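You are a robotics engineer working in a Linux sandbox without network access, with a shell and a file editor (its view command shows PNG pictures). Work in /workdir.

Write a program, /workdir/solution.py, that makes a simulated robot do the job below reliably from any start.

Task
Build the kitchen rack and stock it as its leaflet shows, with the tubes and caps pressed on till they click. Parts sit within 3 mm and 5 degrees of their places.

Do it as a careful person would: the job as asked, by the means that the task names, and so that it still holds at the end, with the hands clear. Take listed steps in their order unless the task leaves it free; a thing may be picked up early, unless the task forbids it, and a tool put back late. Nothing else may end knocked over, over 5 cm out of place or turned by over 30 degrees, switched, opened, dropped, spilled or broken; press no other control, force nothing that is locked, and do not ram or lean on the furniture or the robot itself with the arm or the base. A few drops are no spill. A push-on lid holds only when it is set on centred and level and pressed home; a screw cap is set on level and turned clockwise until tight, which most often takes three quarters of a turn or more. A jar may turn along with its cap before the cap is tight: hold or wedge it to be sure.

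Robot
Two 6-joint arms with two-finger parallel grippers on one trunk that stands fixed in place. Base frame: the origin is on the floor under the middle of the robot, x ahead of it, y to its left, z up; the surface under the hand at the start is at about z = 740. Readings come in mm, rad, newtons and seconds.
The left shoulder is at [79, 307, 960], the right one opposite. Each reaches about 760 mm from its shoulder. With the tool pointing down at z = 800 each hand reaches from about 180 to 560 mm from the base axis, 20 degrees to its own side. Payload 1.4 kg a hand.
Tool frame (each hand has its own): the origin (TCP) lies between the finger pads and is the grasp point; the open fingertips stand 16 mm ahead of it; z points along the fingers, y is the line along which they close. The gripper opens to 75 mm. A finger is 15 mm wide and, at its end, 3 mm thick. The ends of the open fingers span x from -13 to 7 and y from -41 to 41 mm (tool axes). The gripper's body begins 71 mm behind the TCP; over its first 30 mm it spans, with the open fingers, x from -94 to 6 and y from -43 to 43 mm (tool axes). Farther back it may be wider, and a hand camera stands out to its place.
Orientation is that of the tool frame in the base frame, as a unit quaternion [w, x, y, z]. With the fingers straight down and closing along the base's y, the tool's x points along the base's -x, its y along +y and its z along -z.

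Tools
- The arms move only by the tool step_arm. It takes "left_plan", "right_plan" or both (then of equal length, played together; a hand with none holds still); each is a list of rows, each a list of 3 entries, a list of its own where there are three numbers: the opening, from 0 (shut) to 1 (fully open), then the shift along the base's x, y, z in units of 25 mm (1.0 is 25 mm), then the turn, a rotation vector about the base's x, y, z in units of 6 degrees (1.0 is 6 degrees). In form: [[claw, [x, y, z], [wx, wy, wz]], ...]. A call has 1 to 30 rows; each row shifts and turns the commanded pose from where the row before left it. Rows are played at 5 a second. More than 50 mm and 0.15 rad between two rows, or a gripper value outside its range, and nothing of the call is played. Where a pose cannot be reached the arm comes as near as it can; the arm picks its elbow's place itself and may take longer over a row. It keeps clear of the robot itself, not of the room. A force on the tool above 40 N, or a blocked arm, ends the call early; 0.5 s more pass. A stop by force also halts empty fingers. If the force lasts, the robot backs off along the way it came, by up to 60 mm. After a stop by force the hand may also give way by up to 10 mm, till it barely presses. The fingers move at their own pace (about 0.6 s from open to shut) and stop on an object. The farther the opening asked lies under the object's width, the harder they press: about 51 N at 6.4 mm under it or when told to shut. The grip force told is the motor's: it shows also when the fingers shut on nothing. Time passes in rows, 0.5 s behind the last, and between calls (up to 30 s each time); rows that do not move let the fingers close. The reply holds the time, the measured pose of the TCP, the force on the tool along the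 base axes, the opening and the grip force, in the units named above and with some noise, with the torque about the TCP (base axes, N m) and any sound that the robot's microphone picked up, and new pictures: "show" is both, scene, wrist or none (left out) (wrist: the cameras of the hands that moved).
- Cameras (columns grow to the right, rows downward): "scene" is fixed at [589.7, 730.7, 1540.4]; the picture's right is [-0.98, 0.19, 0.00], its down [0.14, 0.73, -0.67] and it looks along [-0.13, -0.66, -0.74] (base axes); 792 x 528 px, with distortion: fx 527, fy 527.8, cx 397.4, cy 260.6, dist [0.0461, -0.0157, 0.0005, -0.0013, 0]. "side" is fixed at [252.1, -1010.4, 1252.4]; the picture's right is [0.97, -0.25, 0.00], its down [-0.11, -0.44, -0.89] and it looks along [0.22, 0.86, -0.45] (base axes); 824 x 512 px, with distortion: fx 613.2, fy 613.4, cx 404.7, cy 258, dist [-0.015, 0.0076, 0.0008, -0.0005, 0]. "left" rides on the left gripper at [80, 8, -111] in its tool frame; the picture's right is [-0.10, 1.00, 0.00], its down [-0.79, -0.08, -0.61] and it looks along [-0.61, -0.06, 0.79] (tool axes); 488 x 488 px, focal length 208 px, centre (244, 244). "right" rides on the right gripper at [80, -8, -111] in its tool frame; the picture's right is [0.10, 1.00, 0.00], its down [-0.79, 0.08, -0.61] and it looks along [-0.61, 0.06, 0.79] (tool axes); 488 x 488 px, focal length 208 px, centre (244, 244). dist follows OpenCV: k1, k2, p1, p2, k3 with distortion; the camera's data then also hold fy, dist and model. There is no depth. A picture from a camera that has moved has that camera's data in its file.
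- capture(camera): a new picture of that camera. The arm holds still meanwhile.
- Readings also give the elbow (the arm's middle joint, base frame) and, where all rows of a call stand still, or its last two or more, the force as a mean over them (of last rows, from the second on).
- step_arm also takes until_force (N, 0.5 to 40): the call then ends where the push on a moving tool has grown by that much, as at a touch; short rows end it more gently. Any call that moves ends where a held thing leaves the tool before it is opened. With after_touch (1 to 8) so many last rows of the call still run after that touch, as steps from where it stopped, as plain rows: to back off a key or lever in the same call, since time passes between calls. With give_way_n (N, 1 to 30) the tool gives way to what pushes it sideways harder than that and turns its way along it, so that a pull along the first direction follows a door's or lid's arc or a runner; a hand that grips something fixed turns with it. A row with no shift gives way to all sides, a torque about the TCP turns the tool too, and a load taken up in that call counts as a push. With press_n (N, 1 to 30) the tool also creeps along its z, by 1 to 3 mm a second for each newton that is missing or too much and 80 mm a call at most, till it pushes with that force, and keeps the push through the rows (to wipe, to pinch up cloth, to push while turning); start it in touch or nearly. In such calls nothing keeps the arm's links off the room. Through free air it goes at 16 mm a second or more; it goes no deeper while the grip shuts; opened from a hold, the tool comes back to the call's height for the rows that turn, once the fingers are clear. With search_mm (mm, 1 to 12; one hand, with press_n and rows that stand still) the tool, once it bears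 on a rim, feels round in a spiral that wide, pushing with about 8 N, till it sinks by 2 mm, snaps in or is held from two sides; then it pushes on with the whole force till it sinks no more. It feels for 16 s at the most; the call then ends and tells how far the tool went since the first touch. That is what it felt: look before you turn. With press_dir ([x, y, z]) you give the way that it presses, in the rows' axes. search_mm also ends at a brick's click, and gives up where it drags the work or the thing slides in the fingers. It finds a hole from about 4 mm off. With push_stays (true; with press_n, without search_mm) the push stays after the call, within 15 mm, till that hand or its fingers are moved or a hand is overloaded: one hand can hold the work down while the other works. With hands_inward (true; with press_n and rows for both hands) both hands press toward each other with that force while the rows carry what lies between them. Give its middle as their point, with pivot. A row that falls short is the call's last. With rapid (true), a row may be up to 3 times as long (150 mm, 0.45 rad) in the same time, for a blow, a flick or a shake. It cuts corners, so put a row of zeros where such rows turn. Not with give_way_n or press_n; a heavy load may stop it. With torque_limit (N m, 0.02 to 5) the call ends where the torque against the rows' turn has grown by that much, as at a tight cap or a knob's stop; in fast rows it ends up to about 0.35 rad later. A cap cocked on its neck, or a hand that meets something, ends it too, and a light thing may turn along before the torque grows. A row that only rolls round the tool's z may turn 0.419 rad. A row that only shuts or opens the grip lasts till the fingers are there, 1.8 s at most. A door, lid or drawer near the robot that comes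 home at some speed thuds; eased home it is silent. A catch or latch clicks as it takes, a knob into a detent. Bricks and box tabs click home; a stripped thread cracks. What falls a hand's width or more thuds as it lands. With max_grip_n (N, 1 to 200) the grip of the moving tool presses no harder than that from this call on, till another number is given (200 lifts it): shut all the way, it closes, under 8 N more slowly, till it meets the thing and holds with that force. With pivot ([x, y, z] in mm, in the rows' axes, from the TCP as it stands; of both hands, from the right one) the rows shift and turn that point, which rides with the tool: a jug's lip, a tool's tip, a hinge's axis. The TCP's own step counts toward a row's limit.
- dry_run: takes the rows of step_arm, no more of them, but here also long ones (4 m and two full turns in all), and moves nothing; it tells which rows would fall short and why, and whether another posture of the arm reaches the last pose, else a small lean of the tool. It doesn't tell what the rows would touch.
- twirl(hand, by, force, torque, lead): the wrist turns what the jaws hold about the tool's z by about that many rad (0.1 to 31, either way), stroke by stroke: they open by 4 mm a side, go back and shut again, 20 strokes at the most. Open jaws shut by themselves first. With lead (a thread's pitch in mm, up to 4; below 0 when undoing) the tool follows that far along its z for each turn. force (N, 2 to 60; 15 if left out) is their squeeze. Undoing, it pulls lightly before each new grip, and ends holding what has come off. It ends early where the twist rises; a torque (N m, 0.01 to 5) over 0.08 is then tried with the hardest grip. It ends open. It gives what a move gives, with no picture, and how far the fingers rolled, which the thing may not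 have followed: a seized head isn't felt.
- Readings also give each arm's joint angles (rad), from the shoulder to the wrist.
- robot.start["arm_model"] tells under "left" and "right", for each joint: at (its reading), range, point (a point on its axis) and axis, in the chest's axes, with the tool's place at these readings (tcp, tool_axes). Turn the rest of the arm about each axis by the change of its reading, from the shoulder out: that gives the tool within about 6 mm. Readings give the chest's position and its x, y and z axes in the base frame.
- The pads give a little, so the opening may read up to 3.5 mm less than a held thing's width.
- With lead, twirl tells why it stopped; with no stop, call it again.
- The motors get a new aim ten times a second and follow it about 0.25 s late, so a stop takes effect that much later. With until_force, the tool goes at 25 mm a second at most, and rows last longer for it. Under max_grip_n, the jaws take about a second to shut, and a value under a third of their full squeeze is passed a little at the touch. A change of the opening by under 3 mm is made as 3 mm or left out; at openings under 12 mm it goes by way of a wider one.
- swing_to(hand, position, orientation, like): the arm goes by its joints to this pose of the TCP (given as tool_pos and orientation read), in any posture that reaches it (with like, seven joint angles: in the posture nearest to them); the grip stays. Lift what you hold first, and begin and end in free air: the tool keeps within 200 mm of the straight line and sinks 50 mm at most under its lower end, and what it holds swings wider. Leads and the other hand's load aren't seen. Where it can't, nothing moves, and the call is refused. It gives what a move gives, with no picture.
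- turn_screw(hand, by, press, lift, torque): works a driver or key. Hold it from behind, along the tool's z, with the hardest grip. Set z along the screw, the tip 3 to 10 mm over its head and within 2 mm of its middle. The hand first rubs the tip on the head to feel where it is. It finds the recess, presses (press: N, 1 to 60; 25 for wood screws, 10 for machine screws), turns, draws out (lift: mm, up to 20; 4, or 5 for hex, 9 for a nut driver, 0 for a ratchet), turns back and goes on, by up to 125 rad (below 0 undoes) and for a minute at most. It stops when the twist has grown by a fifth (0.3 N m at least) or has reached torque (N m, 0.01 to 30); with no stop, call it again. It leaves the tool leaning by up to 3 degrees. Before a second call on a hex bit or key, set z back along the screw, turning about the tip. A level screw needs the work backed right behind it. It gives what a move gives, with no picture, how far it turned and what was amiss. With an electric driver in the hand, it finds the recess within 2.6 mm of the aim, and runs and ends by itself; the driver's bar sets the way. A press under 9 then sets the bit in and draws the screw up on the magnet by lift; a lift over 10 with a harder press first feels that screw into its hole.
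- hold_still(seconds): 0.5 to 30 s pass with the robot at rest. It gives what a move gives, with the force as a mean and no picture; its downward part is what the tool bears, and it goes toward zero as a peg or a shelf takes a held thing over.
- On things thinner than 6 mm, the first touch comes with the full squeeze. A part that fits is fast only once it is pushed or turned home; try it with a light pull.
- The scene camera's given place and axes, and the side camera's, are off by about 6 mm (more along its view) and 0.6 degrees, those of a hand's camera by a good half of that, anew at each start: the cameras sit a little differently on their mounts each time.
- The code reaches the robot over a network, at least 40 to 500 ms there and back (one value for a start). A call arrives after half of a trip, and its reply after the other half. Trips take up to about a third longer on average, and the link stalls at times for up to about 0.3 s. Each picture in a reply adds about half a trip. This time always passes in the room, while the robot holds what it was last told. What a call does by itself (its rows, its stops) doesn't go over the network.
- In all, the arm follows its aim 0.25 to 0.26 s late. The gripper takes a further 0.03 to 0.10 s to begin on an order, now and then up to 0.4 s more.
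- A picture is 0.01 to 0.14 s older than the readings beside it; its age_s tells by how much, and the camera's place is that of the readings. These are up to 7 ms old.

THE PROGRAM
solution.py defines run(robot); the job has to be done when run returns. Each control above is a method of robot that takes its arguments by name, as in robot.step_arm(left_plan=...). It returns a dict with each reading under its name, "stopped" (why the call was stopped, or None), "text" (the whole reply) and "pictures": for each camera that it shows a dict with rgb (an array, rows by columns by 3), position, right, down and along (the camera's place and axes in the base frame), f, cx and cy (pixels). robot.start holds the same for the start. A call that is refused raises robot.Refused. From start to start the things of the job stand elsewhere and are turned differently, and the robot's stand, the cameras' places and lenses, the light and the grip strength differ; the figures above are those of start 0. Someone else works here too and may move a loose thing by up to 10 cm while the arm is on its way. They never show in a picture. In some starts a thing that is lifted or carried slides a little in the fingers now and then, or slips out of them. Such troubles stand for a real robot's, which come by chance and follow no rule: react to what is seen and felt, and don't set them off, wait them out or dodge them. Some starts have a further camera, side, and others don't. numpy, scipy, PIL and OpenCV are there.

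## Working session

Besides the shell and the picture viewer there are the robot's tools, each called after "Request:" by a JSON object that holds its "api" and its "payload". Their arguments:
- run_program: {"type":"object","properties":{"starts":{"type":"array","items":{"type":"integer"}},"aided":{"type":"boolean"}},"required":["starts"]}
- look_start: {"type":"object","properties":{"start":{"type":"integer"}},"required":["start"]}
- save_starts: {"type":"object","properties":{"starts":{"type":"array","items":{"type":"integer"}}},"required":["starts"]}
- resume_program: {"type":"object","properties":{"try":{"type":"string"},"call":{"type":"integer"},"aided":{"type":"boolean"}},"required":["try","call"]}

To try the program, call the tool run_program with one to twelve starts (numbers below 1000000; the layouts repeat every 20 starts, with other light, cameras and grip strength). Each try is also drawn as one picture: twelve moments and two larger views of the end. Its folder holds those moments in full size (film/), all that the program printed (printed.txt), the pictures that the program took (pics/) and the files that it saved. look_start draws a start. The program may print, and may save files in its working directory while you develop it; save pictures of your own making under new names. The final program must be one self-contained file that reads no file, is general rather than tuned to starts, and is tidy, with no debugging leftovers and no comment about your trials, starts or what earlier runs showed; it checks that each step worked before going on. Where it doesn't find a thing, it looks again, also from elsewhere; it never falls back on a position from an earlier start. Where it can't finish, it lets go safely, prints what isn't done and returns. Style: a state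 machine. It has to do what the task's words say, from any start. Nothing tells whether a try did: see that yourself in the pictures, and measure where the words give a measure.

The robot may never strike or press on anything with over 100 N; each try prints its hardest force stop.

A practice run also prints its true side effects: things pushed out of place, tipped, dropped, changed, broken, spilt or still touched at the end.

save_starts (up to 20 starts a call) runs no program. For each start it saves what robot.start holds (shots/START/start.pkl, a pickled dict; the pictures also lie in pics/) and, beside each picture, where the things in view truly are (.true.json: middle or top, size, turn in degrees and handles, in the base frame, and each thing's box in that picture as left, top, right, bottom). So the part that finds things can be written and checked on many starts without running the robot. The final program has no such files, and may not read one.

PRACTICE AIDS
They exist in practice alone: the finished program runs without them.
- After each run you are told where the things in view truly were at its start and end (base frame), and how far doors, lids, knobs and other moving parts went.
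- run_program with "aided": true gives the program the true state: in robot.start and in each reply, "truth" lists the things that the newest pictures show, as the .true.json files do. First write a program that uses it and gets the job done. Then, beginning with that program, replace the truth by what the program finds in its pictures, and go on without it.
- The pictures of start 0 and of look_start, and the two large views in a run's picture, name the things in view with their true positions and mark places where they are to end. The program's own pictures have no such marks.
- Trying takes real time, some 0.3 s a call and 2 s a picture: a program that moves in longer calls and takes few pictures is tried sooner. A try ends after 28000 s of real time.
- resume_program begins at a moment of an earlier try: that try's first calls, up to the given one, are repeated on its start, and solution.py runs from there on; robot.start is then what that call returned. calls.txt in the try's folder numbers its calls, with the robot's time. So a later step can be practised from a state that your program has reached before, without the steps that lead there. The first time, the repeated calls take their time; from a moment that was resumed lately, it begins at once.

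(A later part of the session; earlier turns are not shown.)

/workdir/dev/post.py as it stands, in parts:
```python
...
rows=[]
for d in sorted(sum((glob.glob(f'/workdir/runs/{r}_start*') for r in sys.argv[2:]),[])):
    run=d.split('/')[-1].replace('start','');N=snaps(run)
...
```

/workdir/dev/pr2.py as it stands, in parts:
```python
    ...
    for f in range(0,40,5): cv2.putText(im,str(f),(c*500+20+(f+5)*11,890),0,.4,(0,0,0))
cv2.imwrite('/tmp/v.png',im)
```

Request:
{"api": "run_program", "payload": {"starts": [220,221,222,223,224,225,226,227,228,229]}}

```text
start 220: the program ran to its end; ended at 1312 s after 792 calls; force stops 0; side effects: none; picture: runs/056_start220/film.png
truly, at the start (base frame, mm): rack base middle [535.0, -65.0, 757.0], turned -98.0 degrees; rack shelf middle [652.0, 285.0, 762.0], turned -95.0 degrees; rack shelf middle [721.0, -418.0, 762.0], turned -113.0 degrees; food bag box middle [495.0, 255.0, 765.0], turned -75.0 degrees; glove box middle [453.0, -313.0, 758.0], turned -97.0 degrees; baking paper box middle [689.0, -55.0, 760.0], turned -92.0 degrees; long tube middle [674.0, 107.0, 751.0], turned 58.0 degrees; short tube middle [282.0, -424.0, 751.0], turned -72.0 degrees; corner cap middle [301.0, -134.0, 750.0], turned 18.0 degrees; long tube middle [335.0, 169.0, 751.0], turned -106.0 degrees; short tube middle [545.0, -366.0, 751.0], turned -137.0 degrees; corner cap middle [499.0, 111.0, 750.0], turned 19.0 degrees; long tube middle [362.0, 61.0, 751.0], turned -7.0 degrees; short tube middle [358.0, -499.0, 751.0], turned -4.0 degrees; corner cap middle [407.0, -58.0, 750.0], turned -57.0 degrees; long tube middle [306.0, 377.0, 751.0], turned 164.0 degrees
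truly, at the end (base frame, mm): rack base middle [343.0, 141.0, 757.0], turned -91.0 degrees; rack shelf middle [343.0, 141.0, 856.0], turned -90.0 degrees; rack shelf middle [343.0, 141.0, 934.0], turned -90.0 degrees; food bag box middle [344.0, 141.0, 772.0], turned 90.0 degrees; glove box middle [343.0, 140.0, 868.0], turned -91.0 degrees; baking paper box middle [342.0, 140.0, 948.0], turned -91.0 degrees; long tube middle [398.0, 44.0, 804.0], turned 80.0 degrees; short tube middle [287.0, 237.0, 894.0], turned -52.0 degrees; corner cap middle [286.0, 45.0, 953.0], turned 39.0 degrees; long tube middle [288.0, 237.0, 804.0], turned 129.0 degrees; short tube middle [286.0, 45.0, 894.0], turned -41.0 degrees; corner cap middle [399.0, 236.0, 953.0], turned -34.0 degrees; long tube middle [286.0, 45.0, 804.0], turned -39.0 degrees; short tube middle [399.0, 236.0, 894.0], turned -78.0 degrees; corner cap middle [398.0, 44.0, 953.0], turned -20.0 degrees; long tube middle [399.0, 236.0, 804.0], turned 110.0 degrees
release: the yellow box is off its place
The rack is built and stocked.

start 221: the program ran to its end; ended at 1316 s after 795 calls; force stops 0; side effects: none; picture: runs/056_start221/film.png
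truly, at the start (base frame, mm): rack base middle [551.0, 110.0, 757.0], turned -90.0 degrees; rack shelf middle [656.0, 458.0, 762.0], turned -88.0 degrees; rack shelf middle [675.0, -260.0, 762.0], turned 120.0 degrees; food bag box middle [485.0, 389.0, 765.0], turned -86.0 degrees; glove box middle [477.0, -179.0, 758.0], turned 110.0 degrees; baking paper box middle [696.0, 158.0, 760.0], turned -88.0 degrees; long tube middle [536.0, 551.0, 751.0], turned -161.0 degrees; short tube middle [488.0, 260.0, 751.0], turned 12.0 degrees; corner cap middle [395.0, 420.0, 750.0], turned -44.0 degrees; long tube middle [341.0, 151.0, 751.0], turned 105.0 degrees; short tube middle [318.0, 0.0, 751.0], turned -122.0 degrees; corner cap middle [399.0, 294.0, 750.0], turned -87.0 degrees; long tube middle [295.0, 276.0, 751.0], turned -98.0 degrees; short tube middle [349.0, -152.0, 751.0], turned -55.0 degrees; corner cap middle [385.0, -38.0, 750.0], turned 73.0 degrees; long tube middle [372.0, 534.0, 751.0], turned 33.0 degrees
truly, at the end (base frame, mm): rack base middle [376.0, 85.0, 757.0], turned 179.0 degrees; rack shelf middle [377.0, 85.0, 856.0], turned 179.0 degrees; rack shelf middle [377.0, 85.0, 934.0], turned 179.0 degrees; food bag box middle [377.0, 85.0, 772.0], turned 179.0 degrees; glove box middle [377.0, 86.0, 868.0], turned 179.0 degrees; baking paper box middle [377.0, 85.0, 948.0], turned -1.0 degrees; long tube middle [279.0, 31.0, 804.0], turned 21.0 degrees; short tube middle [474.0, 139.0, 894.0], turned 83.0 degrees; corner cap middle [280.0, 31.0, 953.0], turned -144.0 degrees; long tube middle [471.0, 27.0, 804.0], turned 95.0 degrees; short tube middle [471.0, 27.0, 894.0], turned 71.0 degrees; corner cap middle [474.0, 139.0, 953.0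], turned -127.0 degrees; long tube middle [474.0, 139.0, 804.0], turned -144.0 degrees; short tube middle [280.0, 31.0, 894.0], turned -49.0 degrees; corner cap middle [282.0, 143.0, 953.0], turned 125.0 degrees; long tube middle [282.0, 143.0, 804.0], turned 97.0 degrees
fit: the pink box does not go home
The rack is built and stocked.

start 222: the program ran to its end; ended at 1358 s after 820 calls; force stops 1, the hardest at 41 N; side effects: none; picture: runs/056_start222/film.png
truly, at the start (base frame, mm): rack base middle [558.0, 62.0, 757.0], turned -88.0 degrees; rack shelf middle [772.0, 413.0, 762.0], turned 20.0 degrees; rack shelf middle [773.0, -294.0, 762.0], turned -2.0 degrees; food bag box middle [541.0, 391.0, 765.0], turned -85.0 degrees; glove box middle [519.0, -259.0, 758.0], turned 125.0 degrees; baking paper box middle [693.0, 71.0, 760.0], turned -93.0 degrees; long tube middle [350.0, 304.0, 751.0], turned -127.0 degrees; short tube middle [245.0, -227.0, 751.0], turned 94.0 degrees; corner cap middle [332.0, 151.0, 750.0], turned 39.0 degrees; long tube middle [476.0, 227.0, 751.0], turned -91.0 degrees; short tube middle [428.0, 21.0, 751.0], turned -126.0 degrees; corner cap middle [692.0, 196.0, 750.0], turned -102.0 degrees; long tube middle [320.0, 427.0, 751.0], turned -99.0 degrees; short tube middle [430.0, -83.0, 751.0], turned 60.0 degrees; corner cap middle [649.0, -118.0, 750.0], turned -152.0 degrees; long tube middle [619.0, 235.0, 751.0], turned 53.0 degrees
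truly, at the end (base frame, mm): rack base middle [353.0, 46.0, 757.0], turned -1.0 degrees; rack shelf middle [353.0, 46.0, 856.0], turned 0.0 degrees; rack shelf middle [352.0, 46.0, 934.0], turned 0.0 degrees; food bag box middle [354.0, 46.0, 772.0], turned -1.0 degrees; glove box middle [354.0, 45.0, 868.0], turned 180.0 degrees; baking paper box middle [353.0, 46.0, 948.0], turned -1.0 degrees; long tube middle [257.0, 103.0, 804.0], turned -33.0 degrees; short tube middle [449.0, 101.0, 894.0], turned -72.0 degrees; corner cap middle [257.0, 103.0, 953.0], turned 22.0 degrees; long tube middle [449.0, 101.0, 804.0], turned -120.0 degrees; short tube middle [257.0, 103.0, 894.0], turned -61.0 degrees; corner cap middle [449.0, 101.0, 953.0], turned 176.0 degrees; long tube middle [448.0, -11.0, 804.0], turned -140.0 degrees; short tube middle [256.0, -9.0, 894.0], turned -75.0 degrees; corner cap middle [256.0, -9.0, 953.0], turned -62.0 degrees; long tube middle [256.0, -9.0, 804.0], turned 40.0 degrees
take: things have moved around the long tube
bring: the pink box slipped out
The rack is built and stocked.

start 223: the program ran to its end; ended at 1640 s after 883 calls; force stops 0; side effects: none; picture: runs/056_start223/film.png
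truly, at the start (base frame, mm): rack base middle [614.0, 82.0, 757.0], turned 87.0 degrees; rack shelf middle [702.0, 365.0, 762.0], turned -95.0 degrees; rack shelf middle [563.0, -223.0, 762.0], turned -84.0 degrees; food bag box middle [563.0, 321.0, 765.0], turned -90.0 degrees; glove box middle [365.0, -400.0, 758.0], turned -8.0 degrees; baking paper box middle [760.0, -30.0, 760.0], turned -89.0 degrees; long tube middle [423.0, 149.0, 751.0], turned -110.0 degrees; short tube middle [366.0, 28.0, 751.0], turned 64.0 degrees; corner cap middle [327.0, 316.0, 750.0], turned -122.0 degrees; long tube middle [458.0, 371.0, 751.0], turned 97.0 degrees; short tube middle [461.0, 5.0, 751.0], turned -119.0 degrees; corner cap middle [463.0, 223.0, 750.0], turned 162.0 degrees; long tube middle [576.0, 493.0, 751.0], turned 175.0 degrees; short tube middle [497.0, -81.0, 751.0], turned 25.0 degrees; corner cap middle [491.0, 281.0, 750.0], turned 120.0 degrees; long tube middle [406.0, 286.0, 751.0], turned -100.0 degrees
truly, at the end (base frame, mm): rack base middle [342.0, -136.0, 757.0], turned 90.0 degrees; rack shelf middle [342.0, -136.0, 856.0], turned -90.0 degrees; rack shelf middle [342.0, -135.0, 934.0], turned -91.0 degrees; food bag box middle [342.0, -137.0, 772.0], turned 90.0 degrees; glove box middle [342.0, -136.0, 868.0], turned 90.0 degrees; baking paper box middle [342.0, -136.0, 948.0], turned -90.0 degrees; long tube middle [285.0, -231.0, 804.0], turned 53.0 degrees; short tube middle [285.0, -231.0, 894.0], turned -114.0 degrees; corner cap middle [285.0, -231.0, 953.0], turned 59.0 degrees; long tube middle [399.0, -40.0, 804.0], turned 82.0 degrees; short tube middle [399.0, -40.0, 894.0], turned 98.0 degrees; corner cap middle [397.0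, -232.0, 953.0], turned 162.0 degrees; long tube middle [397.0, -232.0, 804.0], turned 151.0 degrees; short tube middle [287.0, -39.0, 894.0], turned 80.0 degrees; corner cap middle [287.0, -39.0, 953.0], turned 8.0 degrees; long tube middle [287.0, -39.0, 804.0], turned 66.0 degrees
take: things have moved around the short tube
bring: the orange shelf slipped out
take: things have moved around the long tube
bring: the beige shelf slipped out
release: the pink box is off its place
The rack is built and stocked.

start 224: the program ran to its end; ended at 1427 s after 772 calls; force stops 1, the hardest at 42 N; side effects: none; picture: runs/056_start224/film.png
truly, at the start (base frame, mm): rack base middle [551.0, -40.0, 757.0], turned -90.0 degrees; rack shelf middle [666.0, 254.0, 762.0], turned -92.0 degrees; rack shelf middle [649.0, -392.0, 762.0], turned -82.0 degrees; food bag box middle [504.0, 200.0, 765.0], turned -93.0 degrees; glove box middle [378.0, -494.0, 758.0], turned 50.0 degrees; baking paper box middle [686.0, -150.0, 760.0], turned -92.0 degrees; long tube middle [406.0, 94.0, 751.0], turned -34.0 degrees; short tube middle [424.0, -115.0, 751.0], turned -3.0 degrees; corner cap middle [429.0, 198.0, 750.0], turned 6.0 degrees; long tube middle [497.0, 379.0, 751.0], turned -158.0 degrees; short tube middle [390.0, -19.0, 751.0], turned 83.0 degrees; corner cap middle [325.0, -134.0, 750.0], turned 114.0 degrees; long tube middle [320.0, 273.0, 751.0], turned 159.0 degrees; short tube middle [524.0, -284.0, 751.0], turned 0.0 degrees; corner cap middle [411.0, -298.0, 750.0], turned -142.0 degrees; long tube middle [362.0, 141.0, 751.0], turned -12.0 degrees
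truly, at the end (base frame, mm): rack base middle [374.0, -73.0, 757.0], turned -180.0 degrees; rack shelf middle [374.0, -73.0, 856.0], turned -180.0 degrees; rack shelf middle [373.0, -73.0, 934.0], turned 0.0 degrees; food bag box middle [375.0, -73.0, 772.0], turned -180.0 degrees; glove box middle [373.0, -72.0, 868.0], turned 0.0 degrees; baking paper box middle [374.0, -73.0, 948.0], turned 0.0 degrees; long tube middle [278.0, -17.0, 804.0], turned -35.0 degrees; short tube middle [278.0, -129.0, 894.0], turned -71.0 degrees; corner cap middle [277.0, -17.0, 953.0], turned 38.0 degrees; long tube middle [278.0, -129.0, 804.0], turned 32.0 degrees; short tube middle [470.0, -128.0, 894.0], turned -84.0 degrees; corner cap middle [470.0, -128.0, 953.0], turned 69.0 degrees; long tube middle [470.0, -17.0, 804.0], turned -143.0 degrees; short tube middle [470.0, -16.0, 894.0], turned 164.0 degrees; corner cap middle [278.0, -129.0, 953.0], turned -34.0 degrees; long tube middle [470.0, -129.0, 804.0], turned 132.0 degrees
take: the short tube can't be made out
The rack is built and stocked.

start 225: the program ran to its end; ended at 1634 s after 798 calls; force stops 0; side effects: none; picture: runs/056_start225/film.png
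truly, at the start (base frame, mm): rack base middle [542.0, 154.0, 757.0], turned -84.0 degrees; rack shelf middle [619.0, 462.0, 762.0], turned -73.0 degrees; rack shelf middle [745.0, -270.0, 762.0], turned -89.0 degrees; food bag box middle [361.0, 519.0, 765.0], turned -73.0 degrees; glove box middle [516.0, -83.0, 758.0], turned -99.0 degrees; baking paper box middle [701.0, 143.0, 760.0], turned -89.0 degrees; long tube middle [332.0, 13.0, 751.0], turned 65.0 degrees; short tube middle [356.0, -60.0, 751.0], turned -61.0 degrees; corner cap middle [692.0, -17.0, 750.0], turned 124.0 degrees; long tube middle [410.0, 362.0, 751.0], turned -103.0 degrees; short tube middle [432.0, -43.0, 751.0], turned -37.0 degrees; corner cap middle [286.0, 336.0, 750.0], turned -170.0 degrees; long tube middle [280.0, 190.0, 751.0], turned -67.0 degrees; short tube middle [377.0, -156.0, 751.0], turned 134.0 degrees; corner cap middle [383.0, 116.0, 750.0], turned 142.0 degrees; long tube middle [388.0, 222.0, 751.0], turned -31.0 degrees
truly, at the end (base frame, mm): rack base middle [343.0, -103.0, 757.0], turned -90.0 degrees; rack shelf middle [343.0, -103.0, 856.0], turned -90.0 degrees; rack shelf middle [343.0, -103.0, 934.0], turned -90.0 degrees; food bag box middle [342.0, -103.0, 772.0], turned 90.0 degrees; glove box middle [343.0, -103.0, 868.0], turned -90.0 degrees; baking paper box middle [343.0, -102.0, 948.0], turned -89.0 degrees; long tube middle [399.0, -199.0, 804.0], turned -102.0 degrees; short tube middle [287.0, -7.0, 894.0], turned -52.0 degrees; corner cap middle [287.0, -199.0, 953.0], turned -31.0 degrees; long tube middle [287.0, -199.0, 804.0], turned 54.0 degrees; short tube middle [400.0, -198.0, 894.0], turned -117.0 degrees; corner cap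 middle [287.0, -7.0, 953.0], turned 19.0 degrees; long tube middle [286.0, -7.0, 804.0], turned 80.0 degrees; short tube middle [288.0, -199.0, 894.0], turned -115.0 degrees; corner cap middle [399.0, -199.0, 953.0], turned -161.0 degrees; long tube middle [398.0, -7.0, 804.0], turned 54.0 degrees
The rack is built and stocked.

start 226: the program ran to its end; ended at 1541 s after 904 calls; force stops 0; side effects: none; picture: runs/056_start226/film.png
truly, at the start (base frame, mm): rack base middle [551.0, 110.0, 757.0], turned -90.0 degrees; rack shelf middle [668.0, 392.0, 762.0], turned -90.0 degrees; rack shelf middle [753.0, -274.0, 762.0], turned 99.0 degrees; food bag box middle [518.0, 430.0, 765.0], turned 73.0 degrees; glove box middle [360.0, 80.0, 758.0], turned 43.0 degrees; baking paper box middle [693.0, 70.0, 760.0], turned -92.0 degrees; long tube middle [407.0, 347.0, 751.0], turned -60.0 degrees; short tube middle [599.0, -39.0, 751.0], turned -75.0 degrees; corner cap middle [406.0, 267.0, 750.0], turned -132.0 degrees; long tube middle [559.0, 602.0, 751.0], turned -77.0 degrees; short tube middle [624.0, -105.0, 751.0], turned 57.0 degrees; corner cap middle [379.0, -89.0, 750.0], turned 151.0 degrees; long tube middle [409.0, 454.0, 751.0], turned -129.0 degrees; short tube middle [448.0, -141.0, 751.0], turned -149.0 degrees; corner cap middle [383.0, -203.0, 750.0], turned 126.0 degrees; long tube middle [483.0, 277.0, 751.0], turned -89.0 degrees
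truly, at the end (base frame, mm): rack base middle [377.0, 93.0, 757.0], turned 1.0 degrees; rack shelf middle [377.0, 94.0, 856.0], turned -179.0 degrees; rack shelf middle [377.0, 94.0, 934.0], turned -179.0 degrees; food bag box middle [377.0, 94.0, 772.0], turned 1.0 degrees; glove box middle [376.0, 93.0, 868.0], turned 1.0 degrees; baking paper box middle [377.0, 94.0, 948.0], turned -179.0 degrees; long tube middle [280.0, 147.0, 804.0], turned 97.0 degrees; short tube middle [279.0, 148.0, 894.0], turned -34.0 degrees; corner cap middle [472.0, 151.0, 953.0], turned -122.0 degrees; long tube middle [282.0, 35.0, 804.0], turned 37.0 degrees; short tube middle [471.0, 152.0, 894.0], turned 77.0 degrees; corner cap middle [280.0, 148.0, 953.0], turned -152.0 degrees; long tube middle [474.0, 40.0, 804.0], turned -144.0 degrees; short tube middle [282.0, 36.0, 894.0], turned -59.0 degrees; corner cap middle [282.0, 36.0, 953.0], turned 132.0 degrees; long tube middle [472.0, 152.0, 804.0], turned 84.0 degrees
take: things have moved around the short tube
fit: the yellow box does not go home
The rack is built and stocked.

start 227: the program ran to its end; ended at 1375 s after 764 calls; force stops 0; side effects: none; picture: runs/056_start227/film.png
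truly, at the start (base frame, mm): rack base middle [569.0, 89.0, 757.0], turned -90.0 degrees; rack shelf middle [616.0, 491.0, 762.0], turned 157.0 degrees; rack shelf middle [678.0, -292.0, 762.0], turned 68.0 degrees; food bag box middle [296.0, 281.0, 765.0], turned 84.0 degrees; glove box middle [521.0, -165.0, 758.0], turned -90.0 degrees; baking paper box middle [707.0, 175.0, 760.0], turned -92.0 degrees; long tube middle [318.0, 85.0, 751.0], turned 112.0 degrees; short tube middle [438.0, -75.0, 751.0], turned 82.0 degrees; corner cap middle [651.0, 326.0, 750.0], turned -55.0 degrees; long tube middle [406.0, 229.0, 751.0], turned -142.0 degrees; short tube middle [337.0, 16.0, 751.0], turned -89.0 degrees; corner cap middle [356.0, -151.0, 750.0], turned 68.0 degrees; long tube middle [549.0, 318.0, 751.0], turned -9.0 degrees; short tube middle [258.0, -137.0, 751.0], turned -118.0 degrees; corner cap middle [373.0, -313.0, 750.0], turned -147.0 degrees; long tube middle [365.0, 538.0, 751.0], turned 86.0 degrees
truly, at the end (base frame, mm): rack base middle [367.0, 87.0, 757.0], turned -1.0 degrees; rack shelf middle [366.0, 87.0, 856.0], turned -1.0 degrees; rack shelf middle [366.0, 87.0, 934.0], turned 179.0 degrees; food bag box middle [367.0, 88.0, 772.0], turned 180.0 degrees; glove box middle [366.0, 86.0, 868.0], turned 180.0 degrees; baking paper box middle [366.0, 87.0, 948.0], turned -1.0 degrees; long tube middle [270.0, 32.0, 804.0], turned -60.0 degrees; short tube middle [271.0, 144.0, 894.0], turned 72.0 degrees; corner cap middle [463.0, 142.0, 953.0], turned -148.0 degrees; long tube middle [271.0, 144.0, 804.0], turned 39.0 degrees; short tube middle [270.0, 32.0, 894.0], turned 22.0 degrees; corner cap middle [462.0, 30.0, 953.0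], turned 116.0 degrees; long tube middle [462.0, 30.0, 804.0], turned -148.0 degrees; short tube middle [462.0, 30.0, 894.0], turned -87.0 degrees; corner cap middle [270.0, 32.0, 953.0], turned -44.0 degrees; long tube middle [463.0, 142.0, 804.0], turned 84.0 degrees
bring: the short tube slipped out
take: things have moved around the short tube
The rack is built and stocked.

start 228: the program ran to its end; ended at 1301 s after 760 calls; force stops 0; side effects: none; picture: runs/056_start228/film.png
truly, at the start (base frame, mm): rack base middle [522.0, 2.0, 757.0], turned -88.0 degrees; rack shelf middle [766.0, 319.0, 762.0], turned 0.0 degrees; rack shelf middle [682.0, -367.0, 762.0], turned 91.0 degrees; food bag box middle [460.0, 177.0, 765.0], turned 176.0 degrees; glove box middle [490.0, -200.0, 758.0], turned -24.0 degrees; baking paper box middle [668.0, 133.0, 760.0], turned 75.0 degrees; long tube middle [619.0, 382.0, 751.0], turned 138.0 degrees; short tube middle [304.0, 136.0, 751.0], turned -109.0 degrees; corner cap middle [445.0, 380.0, 750.0], turned 59.0 degrees; long tube middle [491.0, 315.0, 751.0], turned -120.0 degrees; short tube middle [366.0, -97.0, 751.0], turned -76.0 degrees; corner cap middle [359.0, 61.0, 750.0], turned 94.0 degrees; long tube middle [516.0, 466.0, 751.0], turned 30.0 degrees; short tube middle [413.0, -303.0, 751.0], turned -58.0 degrees; corner cap middle [563.0, 243.0, 750.0], turned 119.0 degrees; long tube middle [278.0, 225.0, 751.0], turned 121.0 degrees
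truly, at the end (base frame, mm): rack base middle [371.0, 22.0, 757.0], turned -1.0 degrees; rack shelf middle [371.0, 22.0, 856.0], turned -1.0 degrees; rack shelf middle [372.0, 22.0, 934.0], turned 179.0 degrees; food bag box middle [371.0, 22.0, 772.0], turned 179.0 degrees; glove box middle [372.0, 22.0, 868.0], turned -1.0 degrees; baking paper box middle [372.0, 22.0, 948.0], turned -1.0 degrees; long tube middle [274.0, -33.0, 804.0], turned 73.0 degrees; short tube middle [468.0, 77.0, 894.0], turned -157.0 degrees; corner cap middle [275.0, -32.0, 953.0], turned -35.0 degrees; long tube middle [468.0, 77.0, 804.0], turned -132.0 degrees; short tube middle [467.0, -35.0, 894.0], turned -86.0 degrees; corner cap middle [469.0, 77.0, 953.0], turned 92.0 degrees; long tube middle [466.0, -35.0, 804.0], turned 70.0 degrees; short tube middle [276.0, 80.0, 894.0], turned -49.0 degrees; corner cap middle [277.0, 80.0, 953.0], turned -2.0 degrees; long tube middle [276.0, 79.0, 804.0], turned 142.0 degrees
take: things have moved around the long tube
The rack is built and stocked.

start 229: the program ran to its end; ended at 1450 s after 908 calls; force stops 1, the hardest at 42 N; side effects: none; picture: runs/056_start229/film.png
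truly, at the start (base frame, mm): rack base middle [551.0, 110.0, 757.0], turned -90.0 degrees; rack shelf middle [688.0, 509.0, 762.0], turned -10.0 degrees; rack shelf middle [662.0, -160.0, 762.0], turned -87.0 degrees; food bag box middle [487.0, 489.0, 765.0], turned -85.0 degrees; glove box middle [333.0, 38.0, 758.0], turned -2.0 degrees; baking paper box middle [689.0, 132.0, 760.0], turned 100.0 degrees; long tube middle [244.0, 342.0, 751.0], turned -140.0 degrees; short tube middle [446.0, -218.0, 751.0], turned -107.0 degrees; corner cap middle [620.0, 373.0, 750.0], turned -171.0 degrees; long tube middle [379.0, 355.0, 751.0], turned 177.0 degrees; short tube middle [344.0, 190.0, 751.0], turned 92.0 degrees; corner cap middle [523.0, -81.0, 750.0], turned -121.0 degrees; long tube middle [226.0, 402.0, 751.0], turned 57.0 degrees; short tube middle [422.0, -298.0, 751.0], turned 43.0 degrees; corner cap middle [303.0, -40.0, 750.0], turned -55.0 degrees; long tube middle [259.0, 140.0, 751.0], turned -141.0 degrees
truly, at the end (base frame, mm): rack base middle [392.0, 102.0, 757.0], turned -91.0 degrees; rack shelf middle [392.0, 102.0, 856.0], turned -91.0 degrees; rack shelf middle [392.0, 103.0, 934.0], turned -91.0 degrees; food bag box middle [392.0, 102.0, 772.0], turned 89.0 degrees; glove box middle [392.0, 101.0, 868.0], turned 89.0 degrees; baking paper box middle [392.0, 101.0, 948.0], turned 89.0 degrees; long tube middle [446.0, 5.0, 804.0], turned -137.0 degrees; short tube middle [446.0, 6.0, 894.0], turned -67.0 degrees; corner cap middle [337.0, 199.0, 953.0], turned 177.0 degrees; long tube middle [334.0, 8.0, 804.0], turned 67.0 degrees; short tube middle [449.0, 198.0, 894.0], turned -114.0 degrees; corner cap middle [446.0,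 6.0, 953.0], turned -83.0 degrees; long tube middle [338.0, 200.0, 804.0], turned 86.0 degrees; short tube middle [334.0, 7.0, 894.0], turned -66.0 degrees; corner cap middle [334.0, 7.0, 953.0], turned -16.0 degrees; long tube middle [450.0, 197.0, 804.0], turned -116.0 degrees
take: the pink box has slid to the fingertips
fit: the beige shelf does not go home
take: the pink box has slid to the fingertips
take: things have moved around the yellow box
The rack is built and stocked.
```

```bash
cd /workdir/runs; ls 056_start220/film; python3 -c "
import cv2
im=cv2.imread('056_start220/film.png');print(im.shape)
import glob
print([cv2.imread(f).shape for f in sorted(glob.glob('056_start220/film/*'))[-2:]])
"
```

```text
00_0s.png
01_40s.png
02_89s.png
03_131s.png
04_212s.png
05_295s.png
06_459s.png
07_636s.png
08_785s.png
09_920s.png
10_1133s.png
11_1312s.png
(1000, 1280, 3)
[(400, 640, 3), (400, 640, 3)]
```

View /workdir/runs/056_start229/film.png

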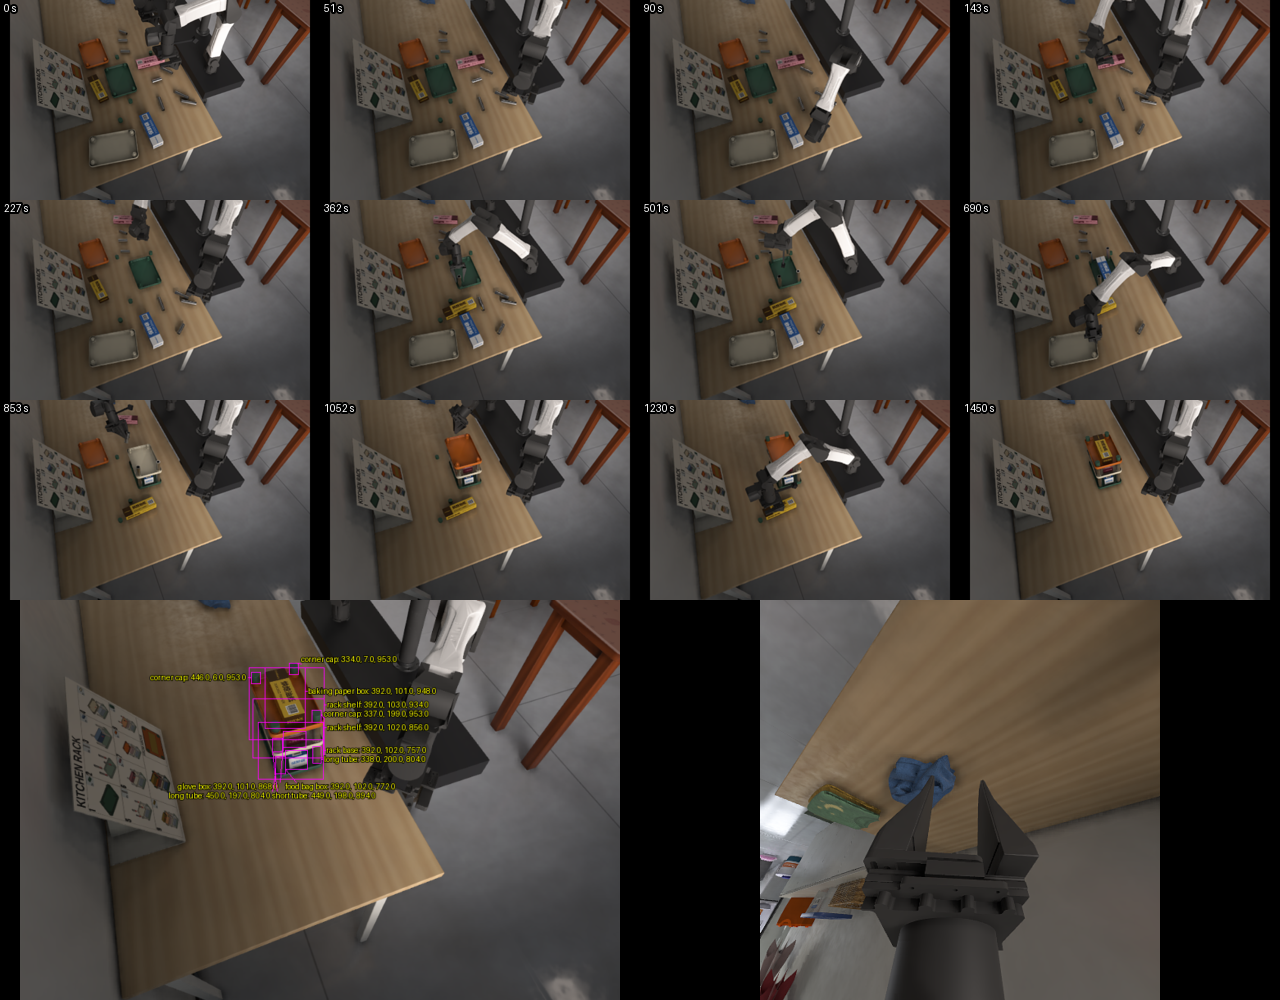

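```bash
cd /workdir/dev; cat > ends.py <<'E'
import cv2,glob,sys,numpy as np
ims=[]
for d in sorted(sum((glob.glob(f'/workdir/runs/{r}_start*') for r in sys.argv[1:]),[])):
    im=cv2.imread(sorted(glob.glob(d+'/film/*'))[-1]).astype(float)
    hsv=cv2.cvtColor(np.uint8(im),cv2.COLOR_BGR2HSV)
    m=((hsv[...,0]>18)&(hsv[...,0]<32)&(hsv[...,1]>185)&(hsv[...,2]>60)).astype('uint8')
    y,x=np.unravel_index(cv2.blur(m.astype('f4'),(21,21)).argmax(),m.shape)
    im=cv2.copyMakeBorder(im,90,90,90,90,0)[y+30:y+170,x+20:x+160]
    im=np.clip((im/np.percentile(im,99))**.75*245,0,255).astype('uint8')
    im=cv2.resize(im,(320,320),interpolation=cv2.INTER_CUBIC);cv2.putText(im,d.split('start')[1],(4,20),0,.7,(255,255,255),2);ims.append(im)
while len(ims)%5: ims.append(0*ims[0])
cv2.imwrite('/tmp/v.png',np.vstack([np.hstack(ims[i:i+5]) for i in range(0,len(ims),5)]))
E
python3 ends.py 056
```

```text
(no output)
```

View /tmp/v.png

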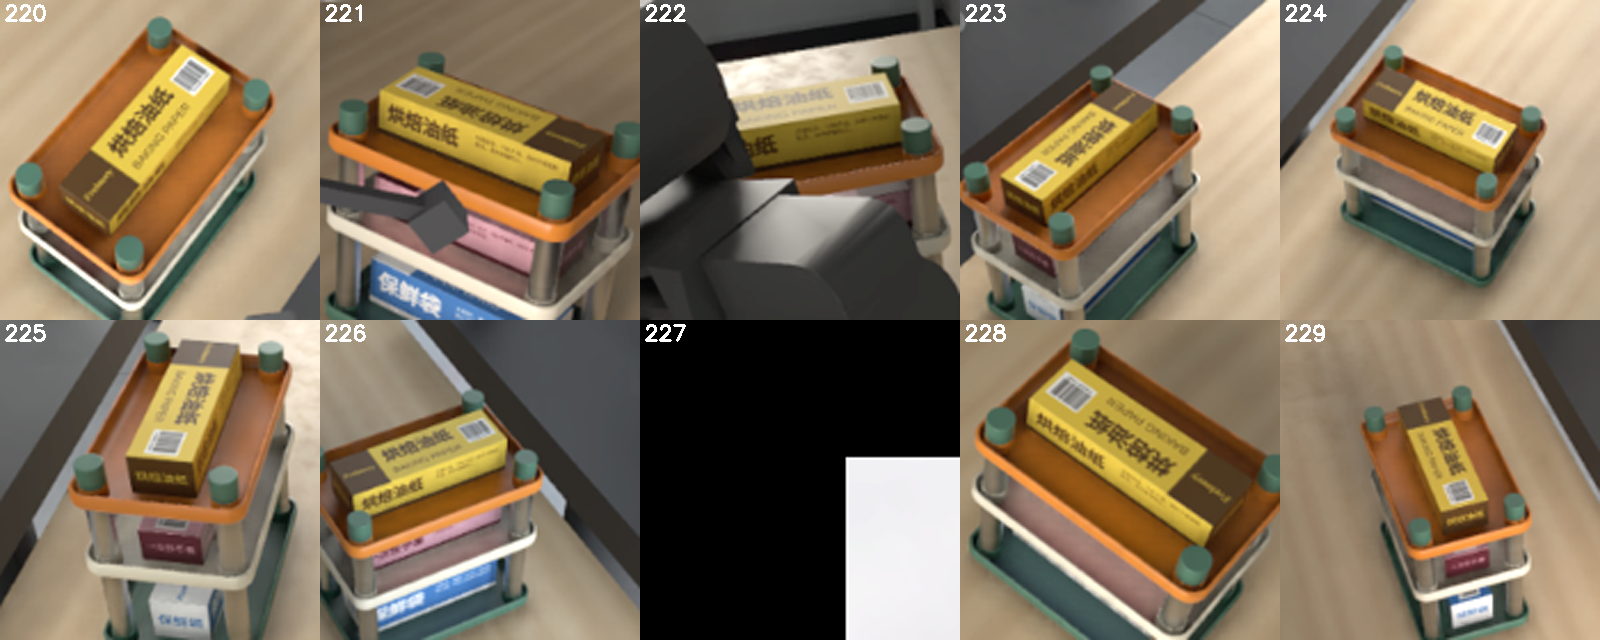

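```bash
cd /workdir/runs; ls 056_start227/pics | tail -8; python3 - <<'E'
import cv2,glob,numpy as np
rows=[]
for s in (222,226,227):
    fs=sorted(glob.glob(f'056_start{s}/pics/*.png'),key=lambda f:int(f.split('/')[-1].split('_')[0]))[-3:]
    ims=[cv2.imread(f).astype(float) for f in fs]
    ims=[cv2.resize(np.clip((i/np.percentile(i,99))**.8*245,0,255).astype('uint8'),(488,488)) for i in ims]
    cv2.putText(ims[0],str(s),(4,24),0,.8,(255,255,255),2)
    rows.append(np.hstack(ims))
cv2.imwrite('/tmp/v.png',np.vstack(rows))
E
```

```text
813_left.json
813_left.png
816_left.json
816_left.png
822_left.json
822_left.png
824_left.json
824_left.png
```

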